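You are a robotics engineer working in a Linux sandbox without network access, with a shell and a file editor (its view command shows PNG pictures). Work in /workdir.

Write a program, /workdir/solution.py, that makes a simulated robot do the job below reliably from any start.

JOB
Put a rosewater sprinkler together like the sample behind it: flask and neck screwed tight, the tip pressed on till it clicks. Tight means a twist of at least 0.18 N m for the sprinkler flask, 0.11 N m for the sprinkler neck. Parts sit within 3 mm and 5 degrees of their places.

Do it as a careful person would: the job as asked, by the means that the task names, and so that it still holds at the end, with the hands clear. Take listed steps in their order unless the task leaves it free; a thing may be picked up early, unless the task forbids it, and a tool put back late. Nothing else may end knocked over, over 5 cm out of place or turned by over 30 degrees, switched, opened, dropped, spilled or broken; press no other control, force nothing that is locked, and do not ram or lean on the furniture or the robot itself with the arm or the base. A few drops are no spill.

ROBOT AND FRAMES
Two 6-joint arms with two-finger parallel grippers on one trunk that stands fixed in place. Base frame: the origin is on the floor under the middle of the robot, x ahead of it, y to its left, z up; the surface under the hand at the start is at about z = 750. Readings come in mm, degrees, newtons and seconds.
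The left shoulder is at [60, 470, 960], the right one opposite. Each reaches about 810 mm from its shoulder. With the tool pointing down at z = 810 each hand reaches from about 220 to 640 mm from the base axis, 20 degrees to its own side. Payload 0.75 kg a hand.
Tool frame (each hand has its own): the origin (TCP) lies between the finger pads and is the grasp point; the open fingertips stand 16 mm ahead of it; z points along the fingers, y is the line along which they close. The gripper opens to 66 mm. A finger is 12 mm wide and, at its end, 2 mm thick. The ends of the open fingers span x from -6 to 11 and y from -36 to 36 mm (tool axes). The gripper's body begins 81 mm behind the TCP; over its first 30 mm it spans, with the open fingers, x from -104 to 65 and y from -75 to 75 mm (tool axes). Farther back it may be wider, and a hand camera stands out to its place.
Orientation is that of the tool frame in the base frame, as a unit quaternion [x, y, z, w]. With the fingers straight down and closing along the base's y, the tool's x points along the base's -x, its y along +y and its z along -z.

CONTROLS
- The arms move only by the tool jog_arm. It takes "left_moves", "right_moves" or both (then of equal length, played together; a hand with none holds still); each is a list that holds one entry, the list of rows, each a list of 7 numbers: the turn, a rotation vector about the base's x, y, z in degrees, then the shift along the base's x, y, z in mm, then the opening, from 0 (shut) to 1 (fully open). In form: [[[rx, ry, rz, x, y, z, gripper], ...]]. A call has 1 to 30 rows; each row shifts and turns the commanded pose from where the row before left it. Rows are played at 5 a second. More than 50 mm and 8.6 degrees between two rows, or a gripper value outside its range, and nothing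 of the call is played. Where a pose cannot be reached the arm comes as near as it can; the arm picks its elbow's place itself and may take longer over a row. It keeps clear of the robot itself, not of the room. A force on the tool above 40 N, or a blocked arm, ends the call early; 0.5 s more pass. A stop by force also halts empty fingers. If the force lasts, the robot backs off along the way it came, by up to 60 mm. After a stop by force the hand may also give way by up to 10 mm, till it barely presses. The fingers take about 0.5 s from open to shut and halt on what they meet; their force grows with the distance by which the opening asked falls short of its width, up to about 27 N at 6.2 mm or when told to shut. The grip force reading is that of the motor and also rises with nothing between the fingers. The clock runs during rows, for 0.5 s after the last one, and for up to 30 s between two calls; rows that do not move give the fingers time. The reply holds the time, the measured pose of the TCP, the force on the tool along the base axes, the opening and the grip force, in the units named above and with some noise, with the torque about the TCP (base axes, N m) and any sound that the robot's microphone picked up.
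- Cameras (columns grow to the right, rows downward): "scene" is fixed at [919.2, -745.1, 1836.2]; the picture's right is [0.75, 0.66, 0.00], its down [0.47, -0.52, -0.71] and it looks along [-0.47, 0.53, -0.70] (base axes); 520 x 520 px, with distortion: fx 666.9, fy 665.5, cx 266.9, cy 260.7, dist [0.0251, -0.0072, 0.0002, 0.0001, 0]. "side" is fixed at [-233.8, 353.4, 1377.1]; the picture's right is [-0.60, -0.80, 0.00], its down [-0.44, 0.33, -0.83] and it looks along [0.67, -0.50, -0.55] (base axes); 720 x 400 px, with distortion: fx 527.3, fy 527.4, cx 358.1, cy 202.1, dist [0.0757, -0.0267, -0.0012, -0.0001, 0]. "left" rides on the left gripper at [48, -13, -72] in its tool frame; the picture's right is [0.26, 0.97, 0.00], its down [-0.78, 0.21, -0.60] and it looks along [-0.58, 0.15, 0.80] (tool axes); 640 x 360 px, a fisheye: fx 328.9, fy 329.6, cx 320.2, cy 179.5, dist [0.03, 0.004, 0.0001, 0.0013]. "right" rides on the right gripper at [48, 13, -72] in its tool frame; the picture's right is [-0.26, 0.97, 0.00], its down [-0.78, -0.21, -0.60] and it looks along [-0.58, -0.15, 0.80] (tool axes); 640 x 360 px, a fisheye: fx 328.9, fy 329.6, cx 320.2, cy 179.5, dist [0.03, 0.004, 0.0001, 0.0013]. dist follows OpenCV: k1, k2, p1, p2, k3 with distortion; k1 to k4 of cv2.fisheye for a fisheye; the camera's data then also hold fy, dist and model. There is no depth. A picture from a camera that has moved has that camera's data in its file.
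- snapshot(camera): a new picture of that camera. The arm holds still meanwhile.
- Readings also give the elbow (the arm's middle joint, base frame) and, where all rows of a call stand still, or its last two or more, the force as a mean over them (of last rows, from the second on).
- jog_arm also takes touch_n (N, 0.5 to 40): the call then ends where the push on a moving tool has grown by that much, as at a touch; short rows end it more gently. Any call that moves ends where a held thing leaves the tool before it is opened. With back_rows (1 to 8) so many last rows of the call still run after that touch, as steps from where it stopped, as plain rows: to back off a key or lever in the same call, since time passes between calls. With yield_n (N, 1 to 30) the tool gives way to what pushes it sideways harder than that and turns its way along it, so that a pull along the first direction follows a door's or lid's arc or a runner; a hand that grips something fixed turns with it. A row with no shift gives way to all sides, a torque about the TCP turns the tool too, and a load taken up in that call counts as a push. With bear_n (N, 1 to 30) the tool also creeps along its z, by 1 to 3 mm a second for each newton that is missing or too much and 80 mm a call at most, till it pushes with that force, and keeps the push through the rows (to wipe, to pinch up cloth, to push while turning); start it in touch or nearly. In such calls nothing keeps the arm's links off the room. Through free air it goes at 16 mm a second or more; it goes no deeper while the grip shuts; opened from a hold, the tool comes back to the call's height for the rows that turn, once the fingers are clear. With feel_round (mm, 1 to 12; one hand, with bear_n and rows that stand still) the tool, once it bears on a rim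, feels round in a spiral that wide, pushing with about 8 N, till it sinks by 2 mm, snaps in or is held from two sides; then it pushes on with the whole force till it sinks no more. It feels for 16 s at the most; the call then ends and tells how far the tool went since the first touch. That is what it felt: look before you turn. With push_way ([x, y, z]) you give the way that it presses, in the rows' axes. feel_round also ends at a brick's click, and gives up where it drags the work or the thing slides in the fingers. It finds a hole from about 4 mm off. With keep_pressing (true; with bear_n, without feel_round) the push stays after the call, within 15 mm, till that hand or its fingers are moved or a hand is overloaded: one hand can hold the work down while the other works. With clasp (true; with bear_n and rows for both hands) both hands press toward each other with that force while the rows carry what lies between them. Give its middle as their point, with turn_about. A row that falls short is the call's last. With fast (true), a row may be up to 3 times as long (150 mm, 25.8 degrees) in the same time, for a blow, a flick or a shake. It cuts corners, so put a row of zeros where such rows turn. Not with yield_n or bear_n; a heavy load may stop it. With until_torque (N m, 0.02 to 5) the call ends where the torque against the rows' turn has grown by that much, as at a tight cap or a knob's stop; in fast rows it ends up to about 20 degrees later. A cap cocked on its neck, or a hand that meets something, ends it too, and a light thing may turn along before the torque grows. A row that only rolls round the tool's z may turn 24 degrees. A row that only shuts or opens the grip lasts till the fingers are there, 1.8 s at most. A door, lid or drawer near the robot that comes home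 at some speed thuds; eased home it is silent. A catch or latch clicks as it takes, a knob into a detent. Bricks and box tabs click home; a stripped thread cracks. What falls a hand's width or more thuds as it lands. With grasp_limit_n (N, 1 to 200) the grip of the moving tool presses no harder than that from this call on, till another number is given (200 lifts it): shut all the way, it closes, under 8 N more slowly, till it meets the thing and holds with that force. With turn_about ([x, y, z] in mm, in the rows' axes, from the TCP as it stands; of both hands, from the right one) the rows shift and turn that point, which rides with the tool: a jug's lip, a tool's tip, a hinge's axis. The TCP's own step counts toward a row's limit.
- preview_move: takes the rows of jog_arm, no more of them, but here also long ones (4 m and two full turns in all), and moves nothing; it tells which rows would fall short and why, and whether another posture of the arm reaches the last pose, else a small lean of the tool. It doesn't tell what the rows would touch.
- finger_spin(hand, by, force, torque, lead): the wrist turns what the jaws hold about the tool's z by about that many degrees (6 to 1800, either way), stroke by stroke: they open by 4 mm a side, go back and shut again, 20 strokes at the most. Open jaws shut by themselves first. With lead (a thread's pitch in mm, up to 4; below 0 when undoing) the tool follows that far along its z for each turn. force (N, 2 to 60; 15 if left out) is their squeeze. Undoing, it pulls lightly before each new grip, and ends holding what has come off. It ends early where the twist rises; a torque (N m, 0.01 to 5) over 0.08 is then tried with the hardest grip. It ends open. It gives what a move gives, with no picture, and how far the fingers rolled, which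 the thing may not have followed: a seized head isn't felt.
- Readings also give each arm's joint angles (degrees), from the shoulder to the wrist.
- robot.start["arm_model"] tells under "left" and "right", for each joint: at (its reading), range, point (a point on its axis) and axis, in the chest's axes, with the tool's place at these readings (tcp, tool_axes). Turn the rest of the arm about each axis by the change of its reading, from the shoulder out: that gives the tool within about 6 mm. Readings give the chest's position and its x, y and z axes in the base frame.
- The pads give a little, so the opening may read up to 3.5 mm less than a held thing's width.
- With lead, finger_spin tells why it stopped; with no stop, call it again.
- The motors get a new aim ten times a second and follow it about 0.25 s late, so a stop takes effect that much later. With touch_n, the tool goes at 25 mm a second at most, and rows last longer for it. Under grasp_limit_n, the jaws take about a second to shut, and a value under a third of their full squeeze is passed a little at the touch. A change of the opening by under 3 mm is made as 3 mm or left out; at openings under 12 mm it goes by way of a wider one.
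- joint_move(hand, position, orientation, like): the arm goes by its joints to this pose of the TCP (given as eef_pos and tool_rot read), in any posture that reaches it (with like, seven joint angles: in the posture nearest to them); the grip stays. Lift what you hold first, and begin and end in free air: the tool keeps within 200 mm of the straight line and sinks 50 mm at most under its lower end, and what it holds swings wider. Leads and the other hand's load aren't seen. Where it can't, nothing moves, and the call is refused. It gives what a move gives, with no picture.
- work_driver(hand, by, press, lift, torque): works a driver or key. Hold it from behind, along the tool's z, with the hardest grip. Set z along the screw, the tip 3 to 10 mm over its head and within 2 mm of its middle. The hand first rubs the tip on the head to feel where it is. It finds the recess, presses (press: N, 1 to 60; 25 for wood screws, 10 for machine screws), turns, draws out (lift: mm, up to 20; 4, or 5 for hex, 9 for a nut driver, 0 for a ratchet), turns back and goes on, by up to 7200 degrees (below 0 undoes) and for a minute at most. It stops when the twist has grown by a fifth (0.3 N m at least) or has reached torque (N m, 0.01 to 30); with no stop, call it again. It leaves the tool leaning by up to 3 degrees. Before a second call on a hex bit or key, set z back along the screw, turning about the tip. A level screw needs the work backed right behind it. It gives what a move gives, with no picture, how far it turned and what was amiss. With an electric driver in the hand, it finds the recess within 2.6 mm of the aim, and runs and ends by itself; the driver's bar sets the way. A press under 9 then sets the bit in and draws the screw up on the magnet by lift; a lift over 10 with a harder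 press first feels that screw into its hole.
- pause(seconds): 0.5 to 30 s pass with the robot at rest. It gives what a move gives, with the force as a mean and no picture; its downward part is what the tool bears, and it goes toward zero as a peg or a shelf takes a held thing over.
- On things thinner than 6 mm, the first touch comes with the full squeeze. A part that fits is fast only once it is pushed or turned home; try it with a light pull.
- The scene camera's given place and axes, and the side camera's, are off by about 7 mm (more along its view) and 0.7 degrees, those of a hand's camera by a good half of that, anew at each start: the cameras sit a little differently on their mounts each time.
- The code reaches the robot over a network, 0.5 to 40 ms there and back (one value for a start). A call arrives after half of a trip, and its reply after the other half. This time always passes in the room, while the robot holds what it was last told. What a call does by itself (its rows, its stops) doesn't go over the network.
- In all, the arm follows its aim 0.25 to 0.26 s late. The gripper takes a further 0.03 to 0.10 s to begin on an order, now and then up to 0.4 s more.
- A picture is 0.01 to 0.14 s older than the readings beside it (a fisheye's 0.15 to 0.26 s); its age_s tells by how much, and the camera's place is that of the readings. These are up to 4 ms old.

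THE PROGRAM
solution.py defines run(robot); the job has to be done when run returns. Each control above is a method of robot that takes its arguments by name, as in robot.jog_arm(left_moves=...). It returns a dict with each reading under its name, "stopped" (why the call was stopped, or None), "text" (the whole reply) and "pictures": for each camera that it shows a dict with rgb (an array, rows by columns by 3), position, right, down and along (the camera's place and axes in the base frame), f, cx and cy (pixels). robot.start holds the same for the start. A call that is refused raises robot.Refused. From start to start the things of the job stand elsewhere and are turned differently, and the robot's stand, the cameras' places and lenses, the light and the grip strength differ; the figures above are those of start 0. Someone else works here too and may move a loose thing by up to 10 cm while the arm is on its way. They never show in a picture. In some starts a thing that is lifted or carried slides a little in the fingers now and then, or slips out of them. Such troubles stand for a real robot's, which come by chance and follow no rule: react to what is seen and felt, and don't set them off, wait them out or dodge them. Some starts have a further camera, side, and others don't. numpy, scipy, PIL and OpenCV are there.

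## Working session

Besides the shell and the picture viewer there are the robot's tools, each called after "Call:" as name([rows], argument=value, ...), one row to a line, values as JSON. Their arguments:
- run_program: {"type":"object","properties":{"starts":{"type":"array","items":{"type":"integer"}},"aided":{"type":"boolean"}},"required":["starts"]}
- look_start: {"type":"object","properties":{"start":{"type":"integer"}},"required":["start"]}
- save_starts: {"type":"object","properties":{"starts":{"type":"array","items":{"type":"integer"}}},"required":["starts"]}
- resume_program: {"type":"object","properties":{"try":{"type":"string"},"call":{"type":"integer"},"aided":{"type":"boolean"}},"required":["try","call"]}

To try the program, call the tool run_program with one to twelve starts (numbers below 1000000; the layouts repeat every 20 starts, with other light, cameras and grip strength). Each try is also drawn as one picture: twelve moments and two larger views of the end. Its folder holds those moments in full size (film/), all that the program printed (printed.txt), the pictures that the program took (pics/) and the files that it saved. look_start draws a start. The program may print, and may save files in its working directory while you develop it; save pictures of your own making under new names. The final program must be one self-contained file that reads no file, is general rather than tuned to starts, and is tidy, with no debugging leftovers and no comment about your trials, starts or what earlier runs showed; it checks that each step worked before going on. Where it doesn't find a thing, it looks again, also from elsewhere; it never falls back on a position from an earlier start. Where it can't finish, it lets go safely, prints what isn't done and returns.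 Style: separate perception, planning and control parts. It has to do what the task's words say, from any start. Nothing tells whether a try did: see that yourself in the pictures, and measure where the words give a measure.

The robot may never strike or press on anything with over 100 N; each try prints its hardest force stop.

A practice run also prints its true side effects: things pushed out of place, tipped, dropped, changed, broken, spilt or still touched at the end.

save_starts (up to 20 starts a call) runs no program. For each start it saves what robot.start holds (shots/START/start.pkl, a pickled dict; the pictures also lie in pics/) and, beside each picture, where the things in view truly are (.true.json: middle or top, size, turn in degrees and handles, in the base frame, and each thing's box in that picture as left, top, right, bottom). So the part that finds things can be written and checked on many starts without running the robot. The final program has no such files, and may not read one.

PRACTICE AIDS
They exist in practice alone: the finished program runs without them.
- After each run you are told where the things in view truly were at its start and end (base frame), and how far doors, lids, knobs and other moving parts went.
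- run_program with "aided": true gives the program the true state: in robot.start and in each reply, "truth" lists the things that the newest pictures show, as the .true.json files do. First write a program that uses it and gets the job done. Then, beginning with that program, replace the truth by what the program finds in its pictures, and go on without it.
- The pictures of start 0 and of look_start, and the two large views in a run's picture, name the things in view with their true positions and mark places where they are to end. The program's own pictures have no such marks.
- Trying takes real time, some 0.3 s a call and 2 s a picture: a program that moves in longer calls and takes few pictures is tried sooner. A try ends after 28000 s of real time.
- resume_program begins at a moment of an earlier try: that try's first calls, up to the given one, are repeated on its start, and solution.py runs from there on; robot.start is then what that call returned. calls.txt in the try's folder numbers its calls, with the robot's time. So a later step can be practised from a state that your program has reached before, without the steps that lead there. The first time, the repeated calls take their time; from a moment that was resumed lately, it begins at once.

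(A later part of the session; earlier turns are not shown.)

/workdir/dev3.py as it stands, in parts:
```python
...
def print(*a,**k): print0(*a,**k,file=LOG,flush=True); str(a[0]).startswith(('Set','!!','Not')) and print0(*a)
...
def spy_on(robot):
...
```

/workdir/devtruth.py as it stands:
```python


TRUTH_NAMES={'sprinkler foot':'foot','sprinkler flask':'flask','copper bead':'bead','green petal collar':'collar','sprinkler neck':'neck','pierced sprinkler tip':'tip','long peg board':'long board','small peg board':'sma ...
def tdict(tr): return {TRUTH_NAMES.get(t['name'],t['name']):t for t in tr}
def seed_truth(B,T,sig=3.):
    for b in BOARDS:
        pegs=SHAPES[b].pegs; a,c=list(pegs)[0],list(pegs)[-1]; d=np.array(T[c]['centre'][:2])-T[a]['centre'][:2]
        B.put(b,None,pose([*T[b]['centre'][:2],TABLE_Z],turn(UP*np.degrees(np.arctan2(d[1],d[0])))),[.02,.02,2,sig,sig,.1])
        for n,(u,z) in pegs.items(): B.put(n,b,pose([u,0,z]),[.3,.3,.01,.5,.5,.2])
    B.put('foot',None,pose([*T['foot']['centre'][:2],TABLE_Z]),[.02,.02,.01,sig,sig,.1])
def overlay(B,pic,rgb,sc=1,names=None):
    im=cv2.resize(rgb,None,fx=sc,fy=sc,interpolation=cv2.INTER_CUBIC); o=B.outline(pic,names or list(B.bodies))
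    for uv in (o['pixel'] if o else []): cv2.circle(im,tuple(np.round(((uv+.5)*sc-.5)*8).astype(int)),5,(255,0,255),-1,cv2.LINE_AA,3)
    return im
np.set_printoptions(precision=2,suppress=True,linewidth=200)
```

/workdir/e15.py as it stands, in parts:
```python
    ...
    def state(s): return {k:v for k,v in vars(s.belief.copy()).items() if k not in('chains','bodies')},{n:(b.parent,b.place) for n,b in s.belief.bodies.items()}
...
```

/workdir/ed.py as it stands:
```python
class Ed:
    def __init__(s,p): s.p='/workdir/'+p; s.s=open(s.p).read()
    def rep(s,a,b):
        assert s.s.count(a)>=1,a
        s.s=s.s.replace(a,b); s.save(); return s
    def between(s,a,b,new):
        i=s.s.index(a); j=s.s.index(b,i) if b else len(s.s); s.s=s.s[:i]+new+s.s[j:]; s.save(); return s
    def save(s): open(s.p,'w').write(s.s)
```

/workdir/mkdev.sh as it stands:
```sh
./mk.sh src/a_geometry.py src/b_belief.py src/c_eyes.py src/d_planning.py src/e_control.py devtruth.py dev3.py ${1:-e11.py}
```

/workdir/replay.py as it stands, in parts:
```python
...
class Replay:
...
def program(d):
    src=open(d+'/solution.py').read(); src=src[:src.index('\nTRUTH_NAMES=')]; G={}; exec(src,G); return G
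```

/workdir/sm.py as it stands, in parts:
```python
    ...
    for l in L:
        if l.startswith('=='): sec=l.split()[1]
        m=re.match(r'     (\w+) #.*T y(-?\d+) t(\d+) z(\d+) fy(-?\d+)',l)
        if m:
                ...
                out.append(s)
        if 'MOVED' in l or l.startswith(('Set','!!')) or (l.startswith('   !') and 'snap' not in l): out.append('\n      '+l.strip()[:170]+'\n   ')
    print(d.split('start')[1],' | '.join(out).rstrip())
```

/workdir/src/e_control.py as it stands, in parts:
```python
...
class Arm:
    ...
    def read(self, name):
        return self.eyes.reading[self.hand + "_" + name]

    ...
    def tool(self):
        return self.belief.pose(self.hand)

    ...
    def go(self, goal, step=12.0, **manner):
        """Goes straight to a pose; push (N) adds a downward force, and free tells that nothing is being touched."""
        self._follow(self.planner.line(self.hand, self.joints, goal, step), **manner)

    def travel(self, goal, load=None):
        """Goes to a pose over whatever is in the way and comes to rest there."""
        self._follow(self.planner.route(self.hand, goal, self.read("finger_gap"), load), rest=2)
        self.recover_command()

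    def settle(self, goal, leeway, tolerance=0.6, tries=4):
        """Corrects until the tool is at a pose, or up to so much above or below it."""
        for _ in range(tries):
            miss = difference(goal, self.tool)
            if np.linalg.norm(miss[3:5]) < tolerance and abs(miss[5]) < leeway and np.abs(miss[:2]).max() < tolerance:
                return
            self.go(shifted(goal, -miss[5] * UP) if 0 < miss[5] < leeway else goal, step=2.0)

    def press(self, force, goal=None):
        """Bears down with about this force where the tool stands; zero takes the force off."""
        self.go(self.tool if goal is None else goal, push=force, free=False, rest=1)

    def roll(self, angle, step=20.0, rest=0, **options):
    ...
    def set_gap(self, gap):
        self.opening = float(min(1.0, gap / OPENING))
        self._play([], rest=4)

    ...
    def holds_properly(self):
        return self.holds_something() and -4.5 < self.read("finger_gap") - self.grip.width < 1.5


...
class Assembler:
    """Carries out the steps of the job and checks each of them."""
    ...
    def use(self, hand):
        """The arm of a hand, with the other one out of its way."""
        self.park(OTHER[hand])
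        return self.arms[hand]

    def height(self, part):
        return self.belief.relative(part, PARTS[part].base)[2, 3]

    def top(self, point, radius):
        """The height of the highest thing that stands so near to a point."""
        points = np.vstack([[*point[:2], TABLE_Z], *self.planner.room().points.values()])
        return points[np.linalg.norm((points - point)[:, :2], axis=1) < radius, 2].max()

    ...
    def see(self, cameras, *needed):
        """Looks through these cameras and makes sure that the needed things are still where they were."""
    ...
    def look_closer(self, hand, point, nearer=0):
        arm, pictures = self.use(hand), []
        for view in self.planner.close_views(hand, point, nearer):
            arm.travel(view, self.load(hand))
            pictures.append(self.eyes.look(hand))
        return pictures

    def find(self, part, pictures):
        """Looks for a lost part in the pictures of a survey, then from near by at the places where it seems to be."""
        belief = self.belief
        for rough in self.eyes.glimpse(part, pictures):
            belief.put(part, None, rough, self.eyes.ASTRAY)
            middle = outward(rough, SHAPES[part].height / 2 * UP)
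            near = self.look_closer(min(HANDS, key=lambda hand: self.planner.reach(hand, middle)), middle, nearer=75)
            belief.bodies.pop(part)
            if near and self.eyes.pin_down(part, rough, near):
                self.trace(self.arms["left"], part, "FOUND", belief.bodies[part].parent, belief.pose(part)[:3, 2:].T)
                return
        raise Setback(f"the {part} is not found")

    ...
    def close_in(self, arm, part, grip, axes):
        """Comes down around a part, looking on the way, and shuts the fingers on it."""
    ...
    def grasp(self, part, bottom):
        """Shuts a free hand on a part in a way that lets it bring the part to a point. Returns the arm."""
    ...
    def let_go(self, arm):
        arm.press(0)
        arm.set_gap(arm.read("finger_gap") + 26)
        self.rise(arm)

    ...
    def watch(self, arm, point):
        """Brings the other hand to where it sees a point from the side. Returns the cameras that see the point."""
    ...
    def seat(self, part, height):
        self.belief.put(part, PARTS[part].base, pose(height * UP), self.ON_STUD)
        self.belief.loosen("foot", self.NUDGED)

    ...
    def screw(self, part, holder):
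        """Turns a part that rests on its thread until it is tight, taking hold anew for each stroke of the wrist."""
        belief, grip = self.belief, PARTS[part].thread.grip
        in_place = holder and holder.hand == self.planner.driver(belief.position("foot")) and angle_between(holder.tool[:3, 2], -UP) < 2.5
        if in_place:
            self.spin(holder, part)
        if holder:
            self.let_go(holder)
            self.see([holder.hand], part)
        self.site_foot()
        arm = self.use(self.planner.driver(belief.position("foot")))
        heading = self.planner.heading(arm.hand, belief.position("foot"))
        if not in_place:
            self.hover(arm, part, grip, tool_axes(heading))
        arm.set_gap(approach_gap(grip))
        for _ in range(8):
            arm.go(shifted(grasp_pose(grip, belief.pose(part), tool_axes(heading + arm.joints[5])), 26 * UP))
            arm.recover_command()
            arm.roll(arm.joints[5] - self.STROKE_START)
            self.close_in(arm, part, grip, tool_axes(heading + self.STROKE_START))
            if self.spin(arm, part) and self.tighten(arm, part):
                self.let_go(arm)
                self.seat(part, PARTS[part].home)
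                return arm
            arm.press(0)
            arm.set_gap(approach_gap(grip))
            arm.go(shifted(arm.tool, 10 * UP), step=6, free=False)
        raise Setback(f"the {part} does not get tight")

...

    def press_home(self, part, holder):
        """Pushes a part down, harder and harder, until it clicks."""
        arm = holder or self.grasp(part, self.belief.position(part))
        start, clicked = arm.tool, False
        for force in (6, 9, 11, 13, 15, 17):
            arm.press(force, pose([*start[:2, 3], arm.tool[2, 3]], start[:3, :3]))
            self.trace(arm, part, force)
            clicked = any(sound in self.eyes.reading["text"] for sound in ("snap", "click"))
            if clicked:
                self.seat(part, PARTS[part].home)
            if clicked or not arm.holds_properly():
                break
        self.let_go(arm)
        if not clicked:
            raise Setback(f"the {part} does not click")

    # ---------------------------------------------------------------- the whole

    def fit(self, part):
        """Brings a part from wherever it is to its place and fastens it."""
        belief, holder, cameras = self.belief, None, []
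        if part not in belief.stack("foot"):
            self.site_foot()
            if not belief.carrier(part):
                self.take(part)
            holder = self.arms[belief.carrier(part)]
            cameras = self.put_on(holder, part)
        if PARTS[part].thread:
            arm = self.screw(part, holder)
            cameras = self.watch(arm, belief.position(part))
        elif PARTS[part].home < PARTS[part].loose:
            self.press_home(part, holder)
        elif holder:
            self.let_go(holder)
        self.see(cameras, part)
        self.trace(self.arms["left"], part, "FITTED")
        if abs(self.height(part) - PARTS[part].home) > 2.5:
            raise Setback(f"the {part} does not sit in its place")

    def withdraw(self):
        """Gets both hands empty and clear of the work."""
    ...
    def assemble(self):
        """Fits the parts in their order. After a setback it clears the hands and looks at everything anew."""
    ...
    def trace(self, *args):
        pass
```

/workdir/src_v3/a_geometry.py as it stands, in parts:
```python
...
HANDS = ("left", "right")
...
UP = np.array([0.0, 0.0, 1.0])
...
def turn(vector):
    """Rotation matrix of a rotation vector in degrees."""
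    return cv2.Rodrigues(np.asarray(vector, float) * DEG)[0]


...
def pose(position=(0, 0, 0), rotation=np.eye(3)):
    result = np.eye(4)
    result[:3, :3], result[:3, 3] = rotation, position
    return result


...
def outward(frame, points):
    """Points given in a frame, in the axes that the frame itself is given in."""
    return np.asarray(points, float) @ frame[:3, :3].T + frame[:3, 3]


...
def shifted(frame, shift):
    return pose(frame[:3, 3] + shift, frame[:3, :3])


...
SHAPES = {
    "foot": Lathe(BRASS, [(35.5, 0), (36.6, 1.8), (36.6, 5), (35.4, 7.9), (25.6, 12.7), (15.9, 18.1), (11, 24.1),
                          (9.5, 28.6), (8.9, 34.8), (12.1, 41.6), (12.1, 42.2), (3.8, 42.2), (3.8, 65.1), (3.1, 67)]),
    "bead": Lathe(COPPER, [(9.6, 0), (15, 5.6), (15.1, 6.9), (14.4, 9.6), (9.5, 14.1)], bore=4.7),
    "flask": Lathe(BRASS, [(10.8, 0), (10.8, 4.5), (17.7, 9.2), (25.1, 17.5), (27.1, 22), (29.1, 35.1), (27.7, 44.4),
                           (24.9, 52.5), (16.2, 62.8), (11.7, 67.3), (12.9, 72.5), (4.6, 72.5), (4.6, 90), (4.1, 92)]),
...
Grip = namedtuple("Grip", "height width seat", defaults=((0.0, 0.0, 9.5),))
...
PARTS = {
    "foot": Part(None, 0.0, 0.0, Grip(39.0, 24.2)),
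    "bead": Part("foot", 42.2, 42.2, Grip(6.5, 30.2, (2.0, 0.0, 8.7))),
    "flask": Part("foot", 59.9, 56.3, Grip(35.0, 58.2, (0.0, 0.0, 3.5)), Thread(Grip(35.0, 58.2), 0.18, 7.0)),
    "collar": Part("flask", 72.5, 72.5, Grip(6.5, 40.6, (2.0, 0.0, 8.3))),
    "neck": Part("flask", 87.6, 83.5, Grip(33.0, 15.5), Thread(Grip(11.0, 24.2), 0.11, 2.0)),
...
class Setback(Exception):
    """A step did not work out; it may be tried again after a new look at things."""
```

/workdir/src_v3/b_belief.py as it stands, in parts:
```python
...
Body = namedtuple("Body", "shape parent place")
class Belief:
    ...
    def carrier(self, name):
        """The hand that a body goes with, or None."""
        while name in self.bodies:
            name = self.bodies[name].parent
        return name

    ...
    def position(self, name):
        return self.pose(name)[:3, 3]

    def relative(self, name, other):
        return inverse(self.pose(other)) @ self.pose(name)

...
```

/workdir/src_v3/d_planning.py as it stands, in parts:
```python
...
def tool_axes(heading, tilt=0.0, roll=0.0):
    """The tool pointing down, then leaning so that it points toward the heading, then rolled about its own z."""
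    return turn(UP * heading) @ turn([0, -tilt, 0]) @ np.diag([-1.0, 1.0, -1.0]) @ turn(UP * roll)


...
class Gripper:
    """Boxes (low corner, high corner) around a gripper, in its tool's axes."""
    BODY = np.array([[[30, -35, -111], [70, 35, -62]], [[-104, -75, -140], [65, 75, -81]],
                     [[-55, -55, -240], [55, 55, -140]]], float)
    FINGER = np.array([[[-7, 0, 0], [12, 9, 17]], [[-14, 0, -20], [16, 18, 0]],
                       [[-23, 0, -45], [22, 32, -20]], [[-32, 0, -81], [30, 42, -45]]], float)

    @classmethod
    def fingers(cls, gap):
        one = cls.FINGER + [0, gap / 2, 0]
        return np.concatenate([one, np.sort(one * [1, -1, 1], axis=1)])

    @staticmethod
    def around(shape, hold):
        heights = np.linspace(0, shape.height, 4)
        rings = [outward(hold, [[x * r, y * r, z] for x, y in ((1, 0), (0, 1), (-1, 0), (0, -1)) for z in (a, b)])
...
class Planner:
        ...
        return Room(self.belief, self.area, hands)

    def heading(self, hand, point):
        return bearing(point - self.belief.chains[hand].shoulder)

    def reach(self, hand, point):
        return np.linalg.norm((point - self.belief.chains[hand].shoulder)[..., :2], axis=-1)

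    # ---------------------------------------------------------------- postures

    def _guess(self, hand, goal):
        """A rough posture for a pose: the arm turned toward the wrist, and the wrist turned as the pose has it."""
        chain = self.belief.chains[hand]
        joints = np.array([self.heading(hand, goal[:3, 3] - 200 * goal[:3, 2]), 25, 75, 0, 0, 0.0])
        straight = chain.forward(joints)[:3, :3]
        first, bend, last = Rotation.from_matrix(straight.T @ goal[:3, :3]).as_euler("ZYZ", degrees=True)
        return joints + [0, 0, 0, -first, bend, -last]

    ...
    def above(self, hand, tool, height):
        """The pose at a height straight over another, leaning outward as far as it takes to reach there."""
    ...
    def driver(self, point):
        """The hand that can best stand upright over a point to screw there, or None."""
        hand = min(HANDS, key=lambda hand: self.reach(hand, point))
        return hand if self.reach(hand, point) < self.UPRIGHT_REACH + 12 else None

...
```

```bash
cd /workdir && for f in e12.py e13.py e14.py e16.py e17.py; do echo "--- $f"; cut -c1-220 $f | head -14; done
```

```text
--- e12.py
def run(robot):
    R=spy_on(robot); A=Assembler(R); B=A.belief; P=A.planner
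    try:
        arm=A.arms['right']; arm.begin(); A.arms['left'].begin(); ch=arm.chain
        for q in ([40,55,36,0,105,0],[40,40,60,0,88,0]):
            q=np.array(q,float); q[4]=180-q[1]-q[2]; T=ch.forward(q); print('pose',T[:3,3],T[:3,2])
            A.eyes.note(R.joint_move(hand='right',position=T[:3,3].tolist(),orientation=Rotation.from_matrix(T[:3,:3]).as_quat().tolist())); arm.command=T
            def series(tag,dq,n=14,rows=1):
                nonlocal q
                out=[]; rad=[]
                for i in range(n):
                    cmds=[]
                    for k in range(rows): q=q+np.array(dq,float); cmds.append(ch.forward(q))
                    arm._play(cmds); out.append((q-arm.joints)[2]); d=difference(ch.forward(arm.joints),arm.command); rad.append((turn(UP*P.heading('right',arm.command[:3,3])).T@d[3:])[0])
--- e13.py
def run(robot):
    R=spy_on(robot); A=Assembler(R); B=A.belief; P=A.planner
    try:
        dev_survey(A,R); site=P.sites()[0]; print('site',site,B.position('foot'))
        _,hand,axes=P.grip('foot',site); arm=A.use(hand); A.hover(arm,'foot',axes); A.close_in(arm,'foot',axes); B.hand_over('foot',hand,A.IN_HAND)
        ch=arm.chain; z0=arm.tool[2,3]
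        def show(tag):
            print(tag,'d %.0f dz %.1f'%(P.reach(hand,arm.tool[:3,3]),arm.tool[2,3]-z0),'q',arm.joints[:5],'lag',(ch.solve(arm.command,arm.joints)-arm.joints)[:5],arm.read('force'))
        show('start'); T=arm.command
        for i in range(14):
            if arm._play([shifted(arm.command,2.5*k*UP) for k in(1,2)],rest=1): break
            show('up')
            if arm.tool[2,3]-z0>30: break
        inward_=-turn(UP*P.heading(hand,arm.tool[:3,3]))[:,0]
--- e14.py
def run(robot):
    log=[]
    class Rec:
        start=robot.start; Refused=robot.Refused
        def __getattr__(s,name):
            def f(**k):
                r=getattr(robot,name)(**k); log.append((name,k,r)); return r
            return f
    A=Assembler(Rec()); B=A.belief; P=A.planner; T=tdict(robot.start['truth'])
    for arm in A.arms.values(): arm.jump(arm.home)
    for (h,sg),b in zip((('left',1),('right',-1)),BOARDS):
        arm=A.arms[h]
        for x,y,t,o in((400,150,0,30),(420,0,10,30)):
            arm.go(P.view(h,np.array([x,y*sg,750.]),400,t,o*sg),step=30,rest=2); A.eyes.picture(h); T.update(tdict(log[-1][2]['truth']))
--- e16.py
def run(robot):
    """grip depth test"""
    R=spy_on(robot); A=R.A=Assembler(R); B=A.belief
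    try:
        for arm in A.arms.values(): arm.jump(arm.home)
        A.survey()
        for part,depths in (('flask',(5,1,-4,-10)),('tip',(7,4,1.5)),('collar',(8,6.5,5)),('bead',(8.5,7.5))):
            for d in depths:
                PAD[2]=d; body=B.bodies[part]; home=B.pose(part); grip=PARTS[part].carry
                _,hand,axes=min(((t[0]+abs(tl)/20,h,t[1]) for h in HANDS for tl in (0,12,20,28,36) for t in [A.planner.taking(h,part,tl,A.planner.room())] if t),key=lambda x:x[0]); arm=A.use(hand)
                A.hover(arm,part,grip,axes)
                try: A.close_in(arm,part,grip,axes)
                except Setback as x:
                    print('!!',part,d,x,arm.read('finger_gap'),R.T[part]['tilt'],R.T[part]['centre']); A.let_go(arm); continue
--- e17.py
def run(robot):
    """pad width test"""
    R=spy_on(robot); A=R.A=Assembler(R); B=A.belief
    try:
        for arm in A.arms.values(): arm.jump(arm.home)
        A.survey(); part='tip'; grip=PARTS[part].carry; body=B.bodies[part]
        _,hand,axes=min(((t[0]+abs(tl)/20,h,t[1]) for h in HANDS for tl in (0,12) for t in [A.planner.taking(h,part,tl,A.planner.room())] if t),key=lambda x:x[0]); arm=A.use(hand)
        A.hover(arm,part,grip,axes)
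        for x,z in [(0,11),(3,11),(6,11),(8,11),(10,11),(-2,11),(-4,11),(-6,11),(-8,11),(3,14),(3,16),(3,18),(-3,14.5),(8,14.5)]:
            PAD[:]=x,0,z
            try: A.close_in(arm,part,grip,axes)
            except Setback as e: print('!!',e)
            g=arm.read('finger_gap'); e0=inward(arm.tool,outward(B.pose(part),grip.height*UP)).round(1); B.loosen(part,(1,1,0,1.5,1.5,.5)); A.see([hand])
            print('!!',x,z,e0,inward(arm.tool,outward(B.pose(part),grip.height*UP)).round(1),g,R.T[part]['tilt'],R.T[part]['centre'])
```

```bash
cd /workdir && export OMP_NUM_THREADS=1 && cat > state.py <<'EOF'
# python state.py 040_start19 543 [more calls]  -> st/040_start19_543.py (embedded state for resumed dev programs)
import sys,pickle,base64,zlib,os
from replay import *
d='runs/'+sys.argv[1]; calls=sorted(map(int,sys.argv[2:])); G=program(d); R=Replay(d); A=G['Assembler'](R); os.makedirs('st',exist_ok=True)
def dump():
    B=A.belief; st=dict(R.start); st['pictures']={c:{**p,'rgb':np.zeros((2,2,3),np.uint8)} for c,p in st['pictures'].items()}
    S=dict(start=st,belief={k:v for k,v in vars(B).items() if k not in('chains','bodies')},bodies={n:(b.parent,b.place) for n,b in B.bodies.items()},
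      arms={h:dict(command=a.command,command_known=a.command_known,sag=a.sag,opening=a.opening,grip=a.grip and tuple(a.grip)) for h,a in A.arms.items()},
      area=A.planner.area,edge=A.planner.table_edge,to_do=A.to_do,turned=A.turned,missing=A.eyes.missing,reading={k:v for k,v in A.eyes.reading.items() if k!='pictures'},T=R.T)
    open('st/%s_%d.py'%(sys.argv[1],R.i),'w').write('\nSTATE=%r\n'%base64.b64encode(zlib.compress(pickle.dumps(S))))
g=Replay.__getattr__
def ga(s,name):
    if s.i in calls: dump()
    if s.i>=calls[-1]: raise End
    return g(s,name)
Replay.__getattr__=ga
try: A.assemble()
except End: pass
EOF
cat > restore.py <<'EOF'

def restore(robot):
    import base64,zlib
    S=pickle.loads(zlib.decompress(base64.b64decode(STATE))); R=spy_on(robot); R.start=S['start']; R.T=tdict(S['T'].values()); A=R.A=Assembler(R); B=A.belief
    vars(B).update(S['belief']); B.bodies.update({n:Body(SHAPES[n],*b) for n,b in S['bodies'].items()})
    for h,a in S['arms'].items(): vars(A.arms[h]).update(a); A.arms[h].grip=a['grip'] and Grip(*a['grip'])
    A.planner.area,A.planner.table_edge,A.to_do,A.turned,A.eyes.missing,A.eyes.reading=S['area'],S['edge'],S['to_do'],S['turned'],S['missing'],S['reading']
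    return R,A,B
EOF
cat > mkres.sh <<'EOF'
./mk.sh src/a_geometry.py src/b_belief.py src/c_eyes.py src/d_planning.py src/e_control.py devtruth.py dev3.py st/$1.py restore.py $2
EOF
chmod +x mkres.sh; time python state.py 040_start19 529 543; time python state.py 040_start16 517 565 573; ls st
```

```text
Setback: the left arm was stopped: stopped in row 8 (left hand): the held thing left the tool; the commanded pose is now the measured one.
040_start16_517.py
040_start16_565.py
040_start16_573.py
040_start19_529.py
040_start19_543.py
real	1m19.106s
user	1m18.455s
sys	0m0.340s

real	2m0.850s
user	2m0.119s
sys	0m0.388s
```

```bash
cd /workdir && cat > e18.py <<'EOF'
def run(robot):
    R,A,B=restore(robot); arm=A.arms['left']; P=A.planner
    def show(tag):
        A.see(['right']); t=R.T['tip']; print('!!',tag,'T',t['centre'],t['tilt'],t['foot_top_z'],'neck',R.T['neck']['tilt'],'F',arm.read('force'),'z %.1f'%arm.tool[2,3],'rel',B.relative('tip','neck')[:3,3],arm.read('finger_gap'))
    try:
        show('start'); top=outward(B.pose('tip'),28*UP); axes=tool_axes(P.heading('left',top))
        arm.go(pose(top+45*UP,axes),rest=2); arm.set_gap(0); A.see(['left','right'])
        def at(h): return pose(outward(B.pose('tip'),(28+h)*UP)-axes@[3.5,0,16.5],axes)
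        arm.go(at(8),step=4,rest=2); A.see(['left','right']); arm.settle(at(3),1.5); arm.go(at(0),step=1.5,free=False,rest=1); show('touch')
        start=arm.tool
        for f in (4,8,12,16):
            arm.press(f,pose([*start[:2,3],arm.tool[2,3]],start[:3,:3])); show('press %d'%f)
        arm.press(0); arm.go(at(20),step=5,free=False,rest=1); show('off')
        arm.set_gap(52); A.close_in(arm,'tip',PARTS['tip'].carry,axes); show('gripped')
        start=arm.tool
        for f in (8,16):
            arm.press(f,pose([*start[:2,3],arm.tool[2,3]],start[:3,:3])); show('gpress %d'%f)
        arm.press(8); b=B.position('tip')
        for v in ([5,0,0],[-5,0,0],[0,5,0],[0,-5,0]):
            goal=pose(b,turn(v))@shifted(start,-b); arm.go(goal,step=1,push=8,free=False,rest=1); show('turn %s'%v)
        A.let_go(arm); show('end')
    except Exception: print('!!',traceback.format_exc())
EOF
./mkres.sh 040_start16_573 e18.py && python -c "import solution"
```

```text
(no output)
```

Call:
resume_program(try="040_start16", call=573, aided=true)

```text
start 16: the program ran to its end; ended at 1016 s after 52 calls; force stops 0; side effects: none; picture: runs/041_start16/film.png
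truly, at the start (base frame, mm): sprinkler foot middle [458.0, 61.0, 783.0], turned 88.0 degrees; copper bead middle [395.0, -84.0, 777.0], turned 88.0 degrees; green petal collar middle [448.0, 202.0, 775.0], turned 101.0 degrees; sprinkler flask middle [431.0, 291.0, 808.0], turned 101.0 degrees; sprinkler neck middle [393.0, -144.0, 811.0], turned 88.0 degrees; pierced sprinkler tip middle [397.0, -24.0, 776.0], turned 88.0 degrees; small peg board middle [439.0, 246.0, 764.0], turned -79.0 degrees; long peg board middle [395.0, -84.0, 764.0], turned -92.0 degrees; sample sprinkler middle [619.0, 196.0, 879.0], turned 102.0 degrees; water jug middle [400.0, -350.0, 855.0], turned -70.0 degrees; sample sign middle [549.0, 85.0, 769.0], turned -102.0 degrees
truly, at the end (base frame, mm): sprinkler foot middle [309.0, 76.0, 783.0], turned 18.0 degrees; copper bead middle [309.0, 77.0, 799.0], turned -154.0 degrees; green petal collar middle [309.0, 76.0, 883.0], turned 110.0 degrees; sprinkler flask middle [309.0, 76.0, 852.0], turned 74.0 degrees; sprinkler neck middle [309.0, 76.0, 938.0], turned -140.0 degrees; pierced sprinkler tip middle [309.0, 76.0, 993.0], turned 11.0 degrees; long peg board middle [393.0, -86.0, 764.0], turned -92.0 degrees; small peg board middle [438.0, 246.0, 764.0], turned -78.0 degrees; sample sign middle [549.0, 85.0, 769.0], turned -102.0 degrees; water jug middle [400.0, -350.0, 855.0], turned -70.0 degrees; sample sprinkler middle [619.0, 196.0, 879.0], turned 102.0 degrees
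!! start T [309.0, 76.0, 993.0] 4 [978.0, 1009.0] neck 0 F [1.6, -3.1, -3.8] z 1041.3 rel [-0.14 -0.31 90.38] 51.6
!! touch T [309.0, 76.0, 993.0] 4 [978.0, 1009.0] neck 0 F [6.3, -8.6, 3.0] z 1025.8 rel [-0.25 -0.53 90.45] 0.0
!! press 4 T [309.0, 76.0, 993.0] 4 [978.0, 1009.0] neck 0 F [-3.1, 3.2, 5.5] z 1024.6 rel [-0.24 -0.54 90.46] 0.0
!! press 8 T [310.0, 76.0, 993.0] 1 [979.0, 1007.0] neck 0 F [1.6, -2.2, 19.2] z 1023.9 rel [-0.24 -0.54 90.46] 0.0
!! press 12 T [310.0, 76.0, 993.0] 0 [979.0, 1007.0] neck 0 F [-1.3, 4.7, 22.4] z 1023.9 rel [-0.23 -0.55 90.45] 0.0
!! press 16 T [310.0, 76.0, 993.0] 0 [979.0, 1007.0] neck 0 F [3.0, -1.9, 32.8] z 1023.9 rel [-0.22 -0.55 90.45] 0.0
!! off T [309.0, 77.0, 993.0] 0 [979.0, 1007.0] neck 0 F [-5.9, 8.2, -4.7] z 1044.3 rel [-0.21 -0.56 90.44] 0.0
!! gripped T [309.0, 76.0, 993.0] 0 [979.0, 1007.0] neck 0 F [7.0, -10.2, 2.2] z 1006.9 rel [-0.17 -0.42 90.35] 26.1
!! gpress 8 T [309.0, 76.0, 993.0] 0 [979.0, 1007.0] neck 0 F [4.3, -6.0, 18.0] z 1007.0 rel [-0.16 -0.43 90.35] 26.1
!! gpress 16 T [309.0, 76.0, 993.0] 0 [979.0, 1007.0] neck 0 F [3.3, -2.9, 24.5] z 1006.1 rel [-0.16 -0.43 90.35] 26.1
!! turn [5, 0, 0] T [309.0, 76.0, 993.0] 0 [979.0, 1007.0] neck 0 F [-2.7, 5.8, 12.8] z 1005.0 rel [-0.15 -0.44 90.35] 26.1
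!! turn [-5, 0, 0] T [309.0, 77.0, 993.0] 1 [979.0, 1007.0] neck 0 F [4.3, -8.7, 15.6] z 1003.9 rel [-0.15 -0.44 90.36] 26.1
!! turn [0, 5, 0] T [309.0, 76.0, 993.0] 0 [979.0, 1007.0] neck 0 F [-3.3, 3.6, 9.6] z 1003.1 rel [-0.14 -0.45 90.36] 26.1
!! turn [0, -5, 0] T [309.0, 77.0, 993.0] 0 [979.0, 1007.0] neck 0 F [6.4, -7.5, 9.3] z 994.7 rel [-0.14 -0.45 90.36] 23.2
!! end T [309.0, 76.0, 993.0] 0 [979.0, 1007.0] neck 0 F [-4.0, 7.7, -3.9] z 1037.3 rel [-0.13 -0.46 90.35] 49.3
```

```bash
cd /workdir && cat > p7.py <<'EOF'
from ed import Ed
e=Ed('src/e_control.py')
e.between("    def press_home(self","    # ---------------------------------------------------------------- the whole",'''    def press_home(self, part, holder):
        """Pushes a gripped part down, harder and harder, until it clicks."""
        arm = holder or self.grasp(part, self.belief.position(part))
        start, clicked = arm.tool, False
        for force in (6, 9, 11, 13, 15, 17):
            arm.press(force, start)
            self.trace(arm, part, force)
            clicked = any(sound in self.eyes.reading["text"] for sound in ("snap", "click"))
            if clicked or not arm.holds_properly():
                break
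        self.seat(part, PARTS[part].home if clicked else PARTS[part].loose)
        self.let_go(arm)
        if not clicked:
            raise Setback(f"the {part} does not click")

    def press_square(self, part):
        """Presses on a part's top with shut fingers, as it may have clicked in askew. Returns the arm."""
        belief, planner, place = self.belief, self.planner, self.belief.position(part)
        arm = self.use(planner.nearer_hand(place))
        upright = pose(place, tool_axes(planner.heading(arm.hand, place)))
        axes = planner.above(arm.hand, upright, place[2] + SHAPES[part].height + 40)[:3, :3]

        def over(height):
            return pose(outward(belief.pose(part), (SHAPES[part].height + height) * UP) - axes @ Gripper.FINGERTIP, axes)

        arm.travel(over(24))
        self.see([arm.hand], part)
        arm.go(over(10), step=4, rest=2)
        self.see([arm.hand], part)
        arm.set_gap(0)
        arm.settle(over(3), 1.5)
        arm.go(over(0), step=1.5, free=False, rest=1)
        start = arm.tool
        for force in (5, 8, 10, 0):
            arm.press(force, start)
            self.trace(arm, part, force)
        arm.go(shifted(arm.tool, 12 * UP), step=4, free=False)
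        self.let_go(arm)
        return arm

''')
e.rep('''    def press(self, force, goal=None):
        """Bears down with about this force where the tool stands; zero takes the force off."""
        self.go(self.tool if goal is None else goal, push=force, free=False, rest=1)
''','''    def press(self, force, start=None):
        """Bears down with about this force where the tool stands, or straight under a start; zero takes the force off."""
        goal = self.tool if start is None else shifted(start, (self.tool - start)[2, 3] * UP)
        self.go(goal, push=force, free=False, rest=1)
''')
e.rep('''            arm = self.screw(part, holder)
            cameras = self.watch(arm, belief.position(part))
        elif PARTS[part].home < PARTS[part].loose:
            self.press_home(part, holder)
''','''            cameras = self.watch(self.screw(part, holder), belief.position(part))
        elif PARTS[part].home < PARTS[part].loose:
            if holder or not self.in_place(part):
                self.press_home(part, holder)
            cameras = self.watch(self.press_square(part), belief.position(part))
''')
e.rep("        if abs(self.height(part) - PARTS[part].home) > 2.5:\n","        if not self.in_place(part):\n")
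e.rep('''    def top(self, point, radius):''','''    def in_place(self, part):
        return abs(self.height(part) - PARTS[part].home) < 2.5

    def top(self, point, radius):''')
e.rep("self.look_closer(min(HANDS, key=lambda hand: self.planner.reach(hand, middle)), middle, nearer=75)","self.look_closer(self.planner.nearer_hand(middle), middle, nearer=75)")
e.rep("in_place = holder and","ready = holder and").rep("        if in_place:\n","        if ready:\n").rep("        if not in_place:\n","        if not ready:\n")
d=Ed('src/d_planning.py')
d.rep('''    # ---------------------------------------------------------------- postures
''','''    def nearer_hand(self, point):
        return min(HANDS, key=lambda hand: self.reach(hand, point))

    # ---------------------------------------------------------------- postures
''')
d.rep("        hand = min(HANDS, key=lambda hand: self.reach(hand, point))\n        return hand if","        hand = self.nearer_hand(point)\n        return hand if")
d.rep('''[[-32, 0, -81], [30, 42, -45]]], float)
''','''[[-32, 0, -81], [30, 42, -45]]], float)
    FINGERTIP = np.array([6.0, 0.0, 16.5])
''')
EOF
python p7.py && grep -n "in_place\|ready" src/e_control.py && cat > e19.py <<'EOF'
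def run(robot):
    R,A,B=restore(robot)
    try:
        arm=A.arms[B.carrier('tip')]; A.seat('tip',96.); A.press_home('tip',arm); A.fit('tip'); A.withdraw(); print('!! T',R.T['tip'])
    except Exception: print('!!',traceback.format_exc())
EOF
sed -i "s/arm=A.arms\[B.carrier('tip')\]/arm=A.arms[B.carrier('tip') or 'left']/" e19.py; ./mkres.sh 040_start16_565 e19.py && python -c "import solution"
```

```text
173:    def in_place(self, part):
426:        ready = holder and holder.hand == self.planner.driver(belief.position("foot")) and angle_between(holder.tool[:3, 2], -UP) < 2.5
427:        if ready:
435:        if not ready:
538:            if holder or not self.in_place(part):
545:        if not self.in_place(part):
```

Call:
resume_program(try="040_start16", call=565, aided=true)

```text
start 16: the program ran to its end; ended at 1023 s after 33 calls; force stops 0; side effects: none; picture: runs/042_start16/film.png
truly, at the start (base frame, mm): sprinkler foot middle [458.0, 61.0, 783.0], turned 88.0 degrees; copper bead middle [395.0, -84.0, 777.0], turned 88.0 degrees; green petal collar middle [448.0, 202.0, 775.0], turned 101.0 degrees; sprinkler flask middle [431.0, 291.0, 808.0], turned 101.0 degrees; sprinkler neck middle [393.0, -144.0, 811.0], turned 88.0 degrees; pierced sprinkler tip middle [397.0, -24.0, 776.0], turned 88.0 degrees; small peg board middle [439.0, 246.0, 764.0], turned -79.0 degrees; long peg board middle [395.0, -84.0, 764.0], turned -92.0 degrees; sample sprinkler middle [619.0, 196.0, 879.0], turned 102.0 degrees; water jug middle [400.0, -350.0, 855.0], turned -70.0 degrees; sample sign middle [549.0, 85.0, 769.0], turned -102.0 degrees
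truly, at the end (base frame, mm): sprinkler foot middle [309.0, 77.0, 783.0], turned 18.0 degrees; copper bead middle [309.0, 77.0, 799.0], turned -154.0 degrees; green petal collar middle [309.0, 77.0, 883.0], turned 110.0 degrees; sprinkler flask middle [309.0, 77.0, 852.0], turned 74.0 degrees; sprinkler neck middle [309.0, 77.0, 938.0], turned -140.0 degrees; pierced sprinkler tip middle [309.0, 77.0, 993.0], turned 11.0 degrees; water jug middle [400.0, -350.0, 855.0], turned -70.0 degrees; small peg board middle [438.0, 246.0, 764.0], turned -78.0 degrees; long peg board middle [393.0, -86.0, 764.0], turned -92.0 degrees
!! T {'name': 'pierced sprinkler tip', 'centre': [309.0, 77.0, 993.0], 'size': [28.0, 28.0, 28.0], 'yaw': 11.0, 'tilt': 0, 'foot_top_z': [979.0, 1007.0]}
```

```bash
cd /workdir && grep -v "head pan" runs/042_start16/dev.txt | cut -c1-190
```

```text
== press_home tip left #0
     tip #1 rel [-0.  0. 96.] tilt 0.0 z 1006.3 roll 60.1 lag -0.4 F [3.3, -1.4, 12.2] Tz -0.1 gap 25.8 6 T y11 t4 z982 fy18
   !#2 heard: snap
     tip #2 rel [-0.  0. 96.] tilt 0.0 z 1002.4 roll 59.4 lag 0.0 F [2.7, -3.3, 14.7] Tz -0.04 gap 25.8 9 T y11 t5 z978 fy18
  look 1 #9 l smal:0.45 coll:0.17 flas:0.29 samp:0.24 long:0.38 neck:0.30 tip:0.30 fing:0.47 
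  look 2 #11 l smal:0.49 coll:0.18 flas:0.28 samp:0.26 long:0.38 neck:0.33 tip:0.32 fing:0.49 
     tip #16 rel [-0.31 -0.45 90.56] tilt 0.5 z 1024.8 roll 0.8 lag -0.4 F [1.2, -0.4, 10.3] Tz 0.03 gap 0.0 5 T y11 t3 z978 fy18
     tip #17 rel [-0.31 -0.45 90.56] tilt 0.5 z 1024.4 roll 0.7 lag -0.3 F [-3.2, 6.1, 14.2] Tz 0.01 gap 0.0 8 T y11 t0 z979 fy18
     tip #18 rel [-0.31 -0.45 90.56] tilt 0.5 z 1024.3 roll 0.6 lag -0.1 F [2.6, -2.8, 21.6] Tz 0.07 gap 0.0 10 T y11 t0 z979 fy18
     tip #19 rel [-0.31 -0.45 90.56] tilt 0.5 z 1025.2 roll 0.5 lag 0.1 F [-5.7, 7.8, -2.2] Tz 0.0 gap 0.0 0 T y11 t0 z979 fy18
  look 3 #25 l smal:0.47 samp:0.28 long:0.42 neck:0.22 tip:0.26 
  look 4 #26 r smal:0.45 coll:0.16 flas:0.42 foot:0.32 samp:0.32 long:0.46 neck:0.45 tip:0.28 fing:0.64 
     tip #26 rel [-0.28 -0.39 90.24] tilt 0.4 z 1038.0 roll 0.3 lag -0.4 F [0.9, -2.0, 1.5] Tz -0.01 gap 26.1 FITTED T y11 t0 z979 fy18
== withdraw #26
!! T {'name': 'pierced sprinkler tip', 'centre': [309.0, 77.0, 993.0], 'size': [28.0, 28.0, 28.0], 'yaw': 11.0, 'tilt': 0, 'foot_top_z': [979.0, 1007.0]}
```

```bash
cd /workdir && python - <<'EOF'
from ed import Ed
Ed('sm.py').rep("if 'MOVED' in l or","if ('MOVED' in l and not re.search(r'MOVED #\\d+ (tip .* 993.0|bead|collar|flask|neck)',l)) or")
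Ed('sm.py').rep("if l.startswith('=='): sec=l.split()[1]","if l.startswith('=='): sec=l.split()[1]\n        if 'left: []' in l: continue")
EOF
./mkdev.sh && python -c "import solution"
```

```text
(no output)
```

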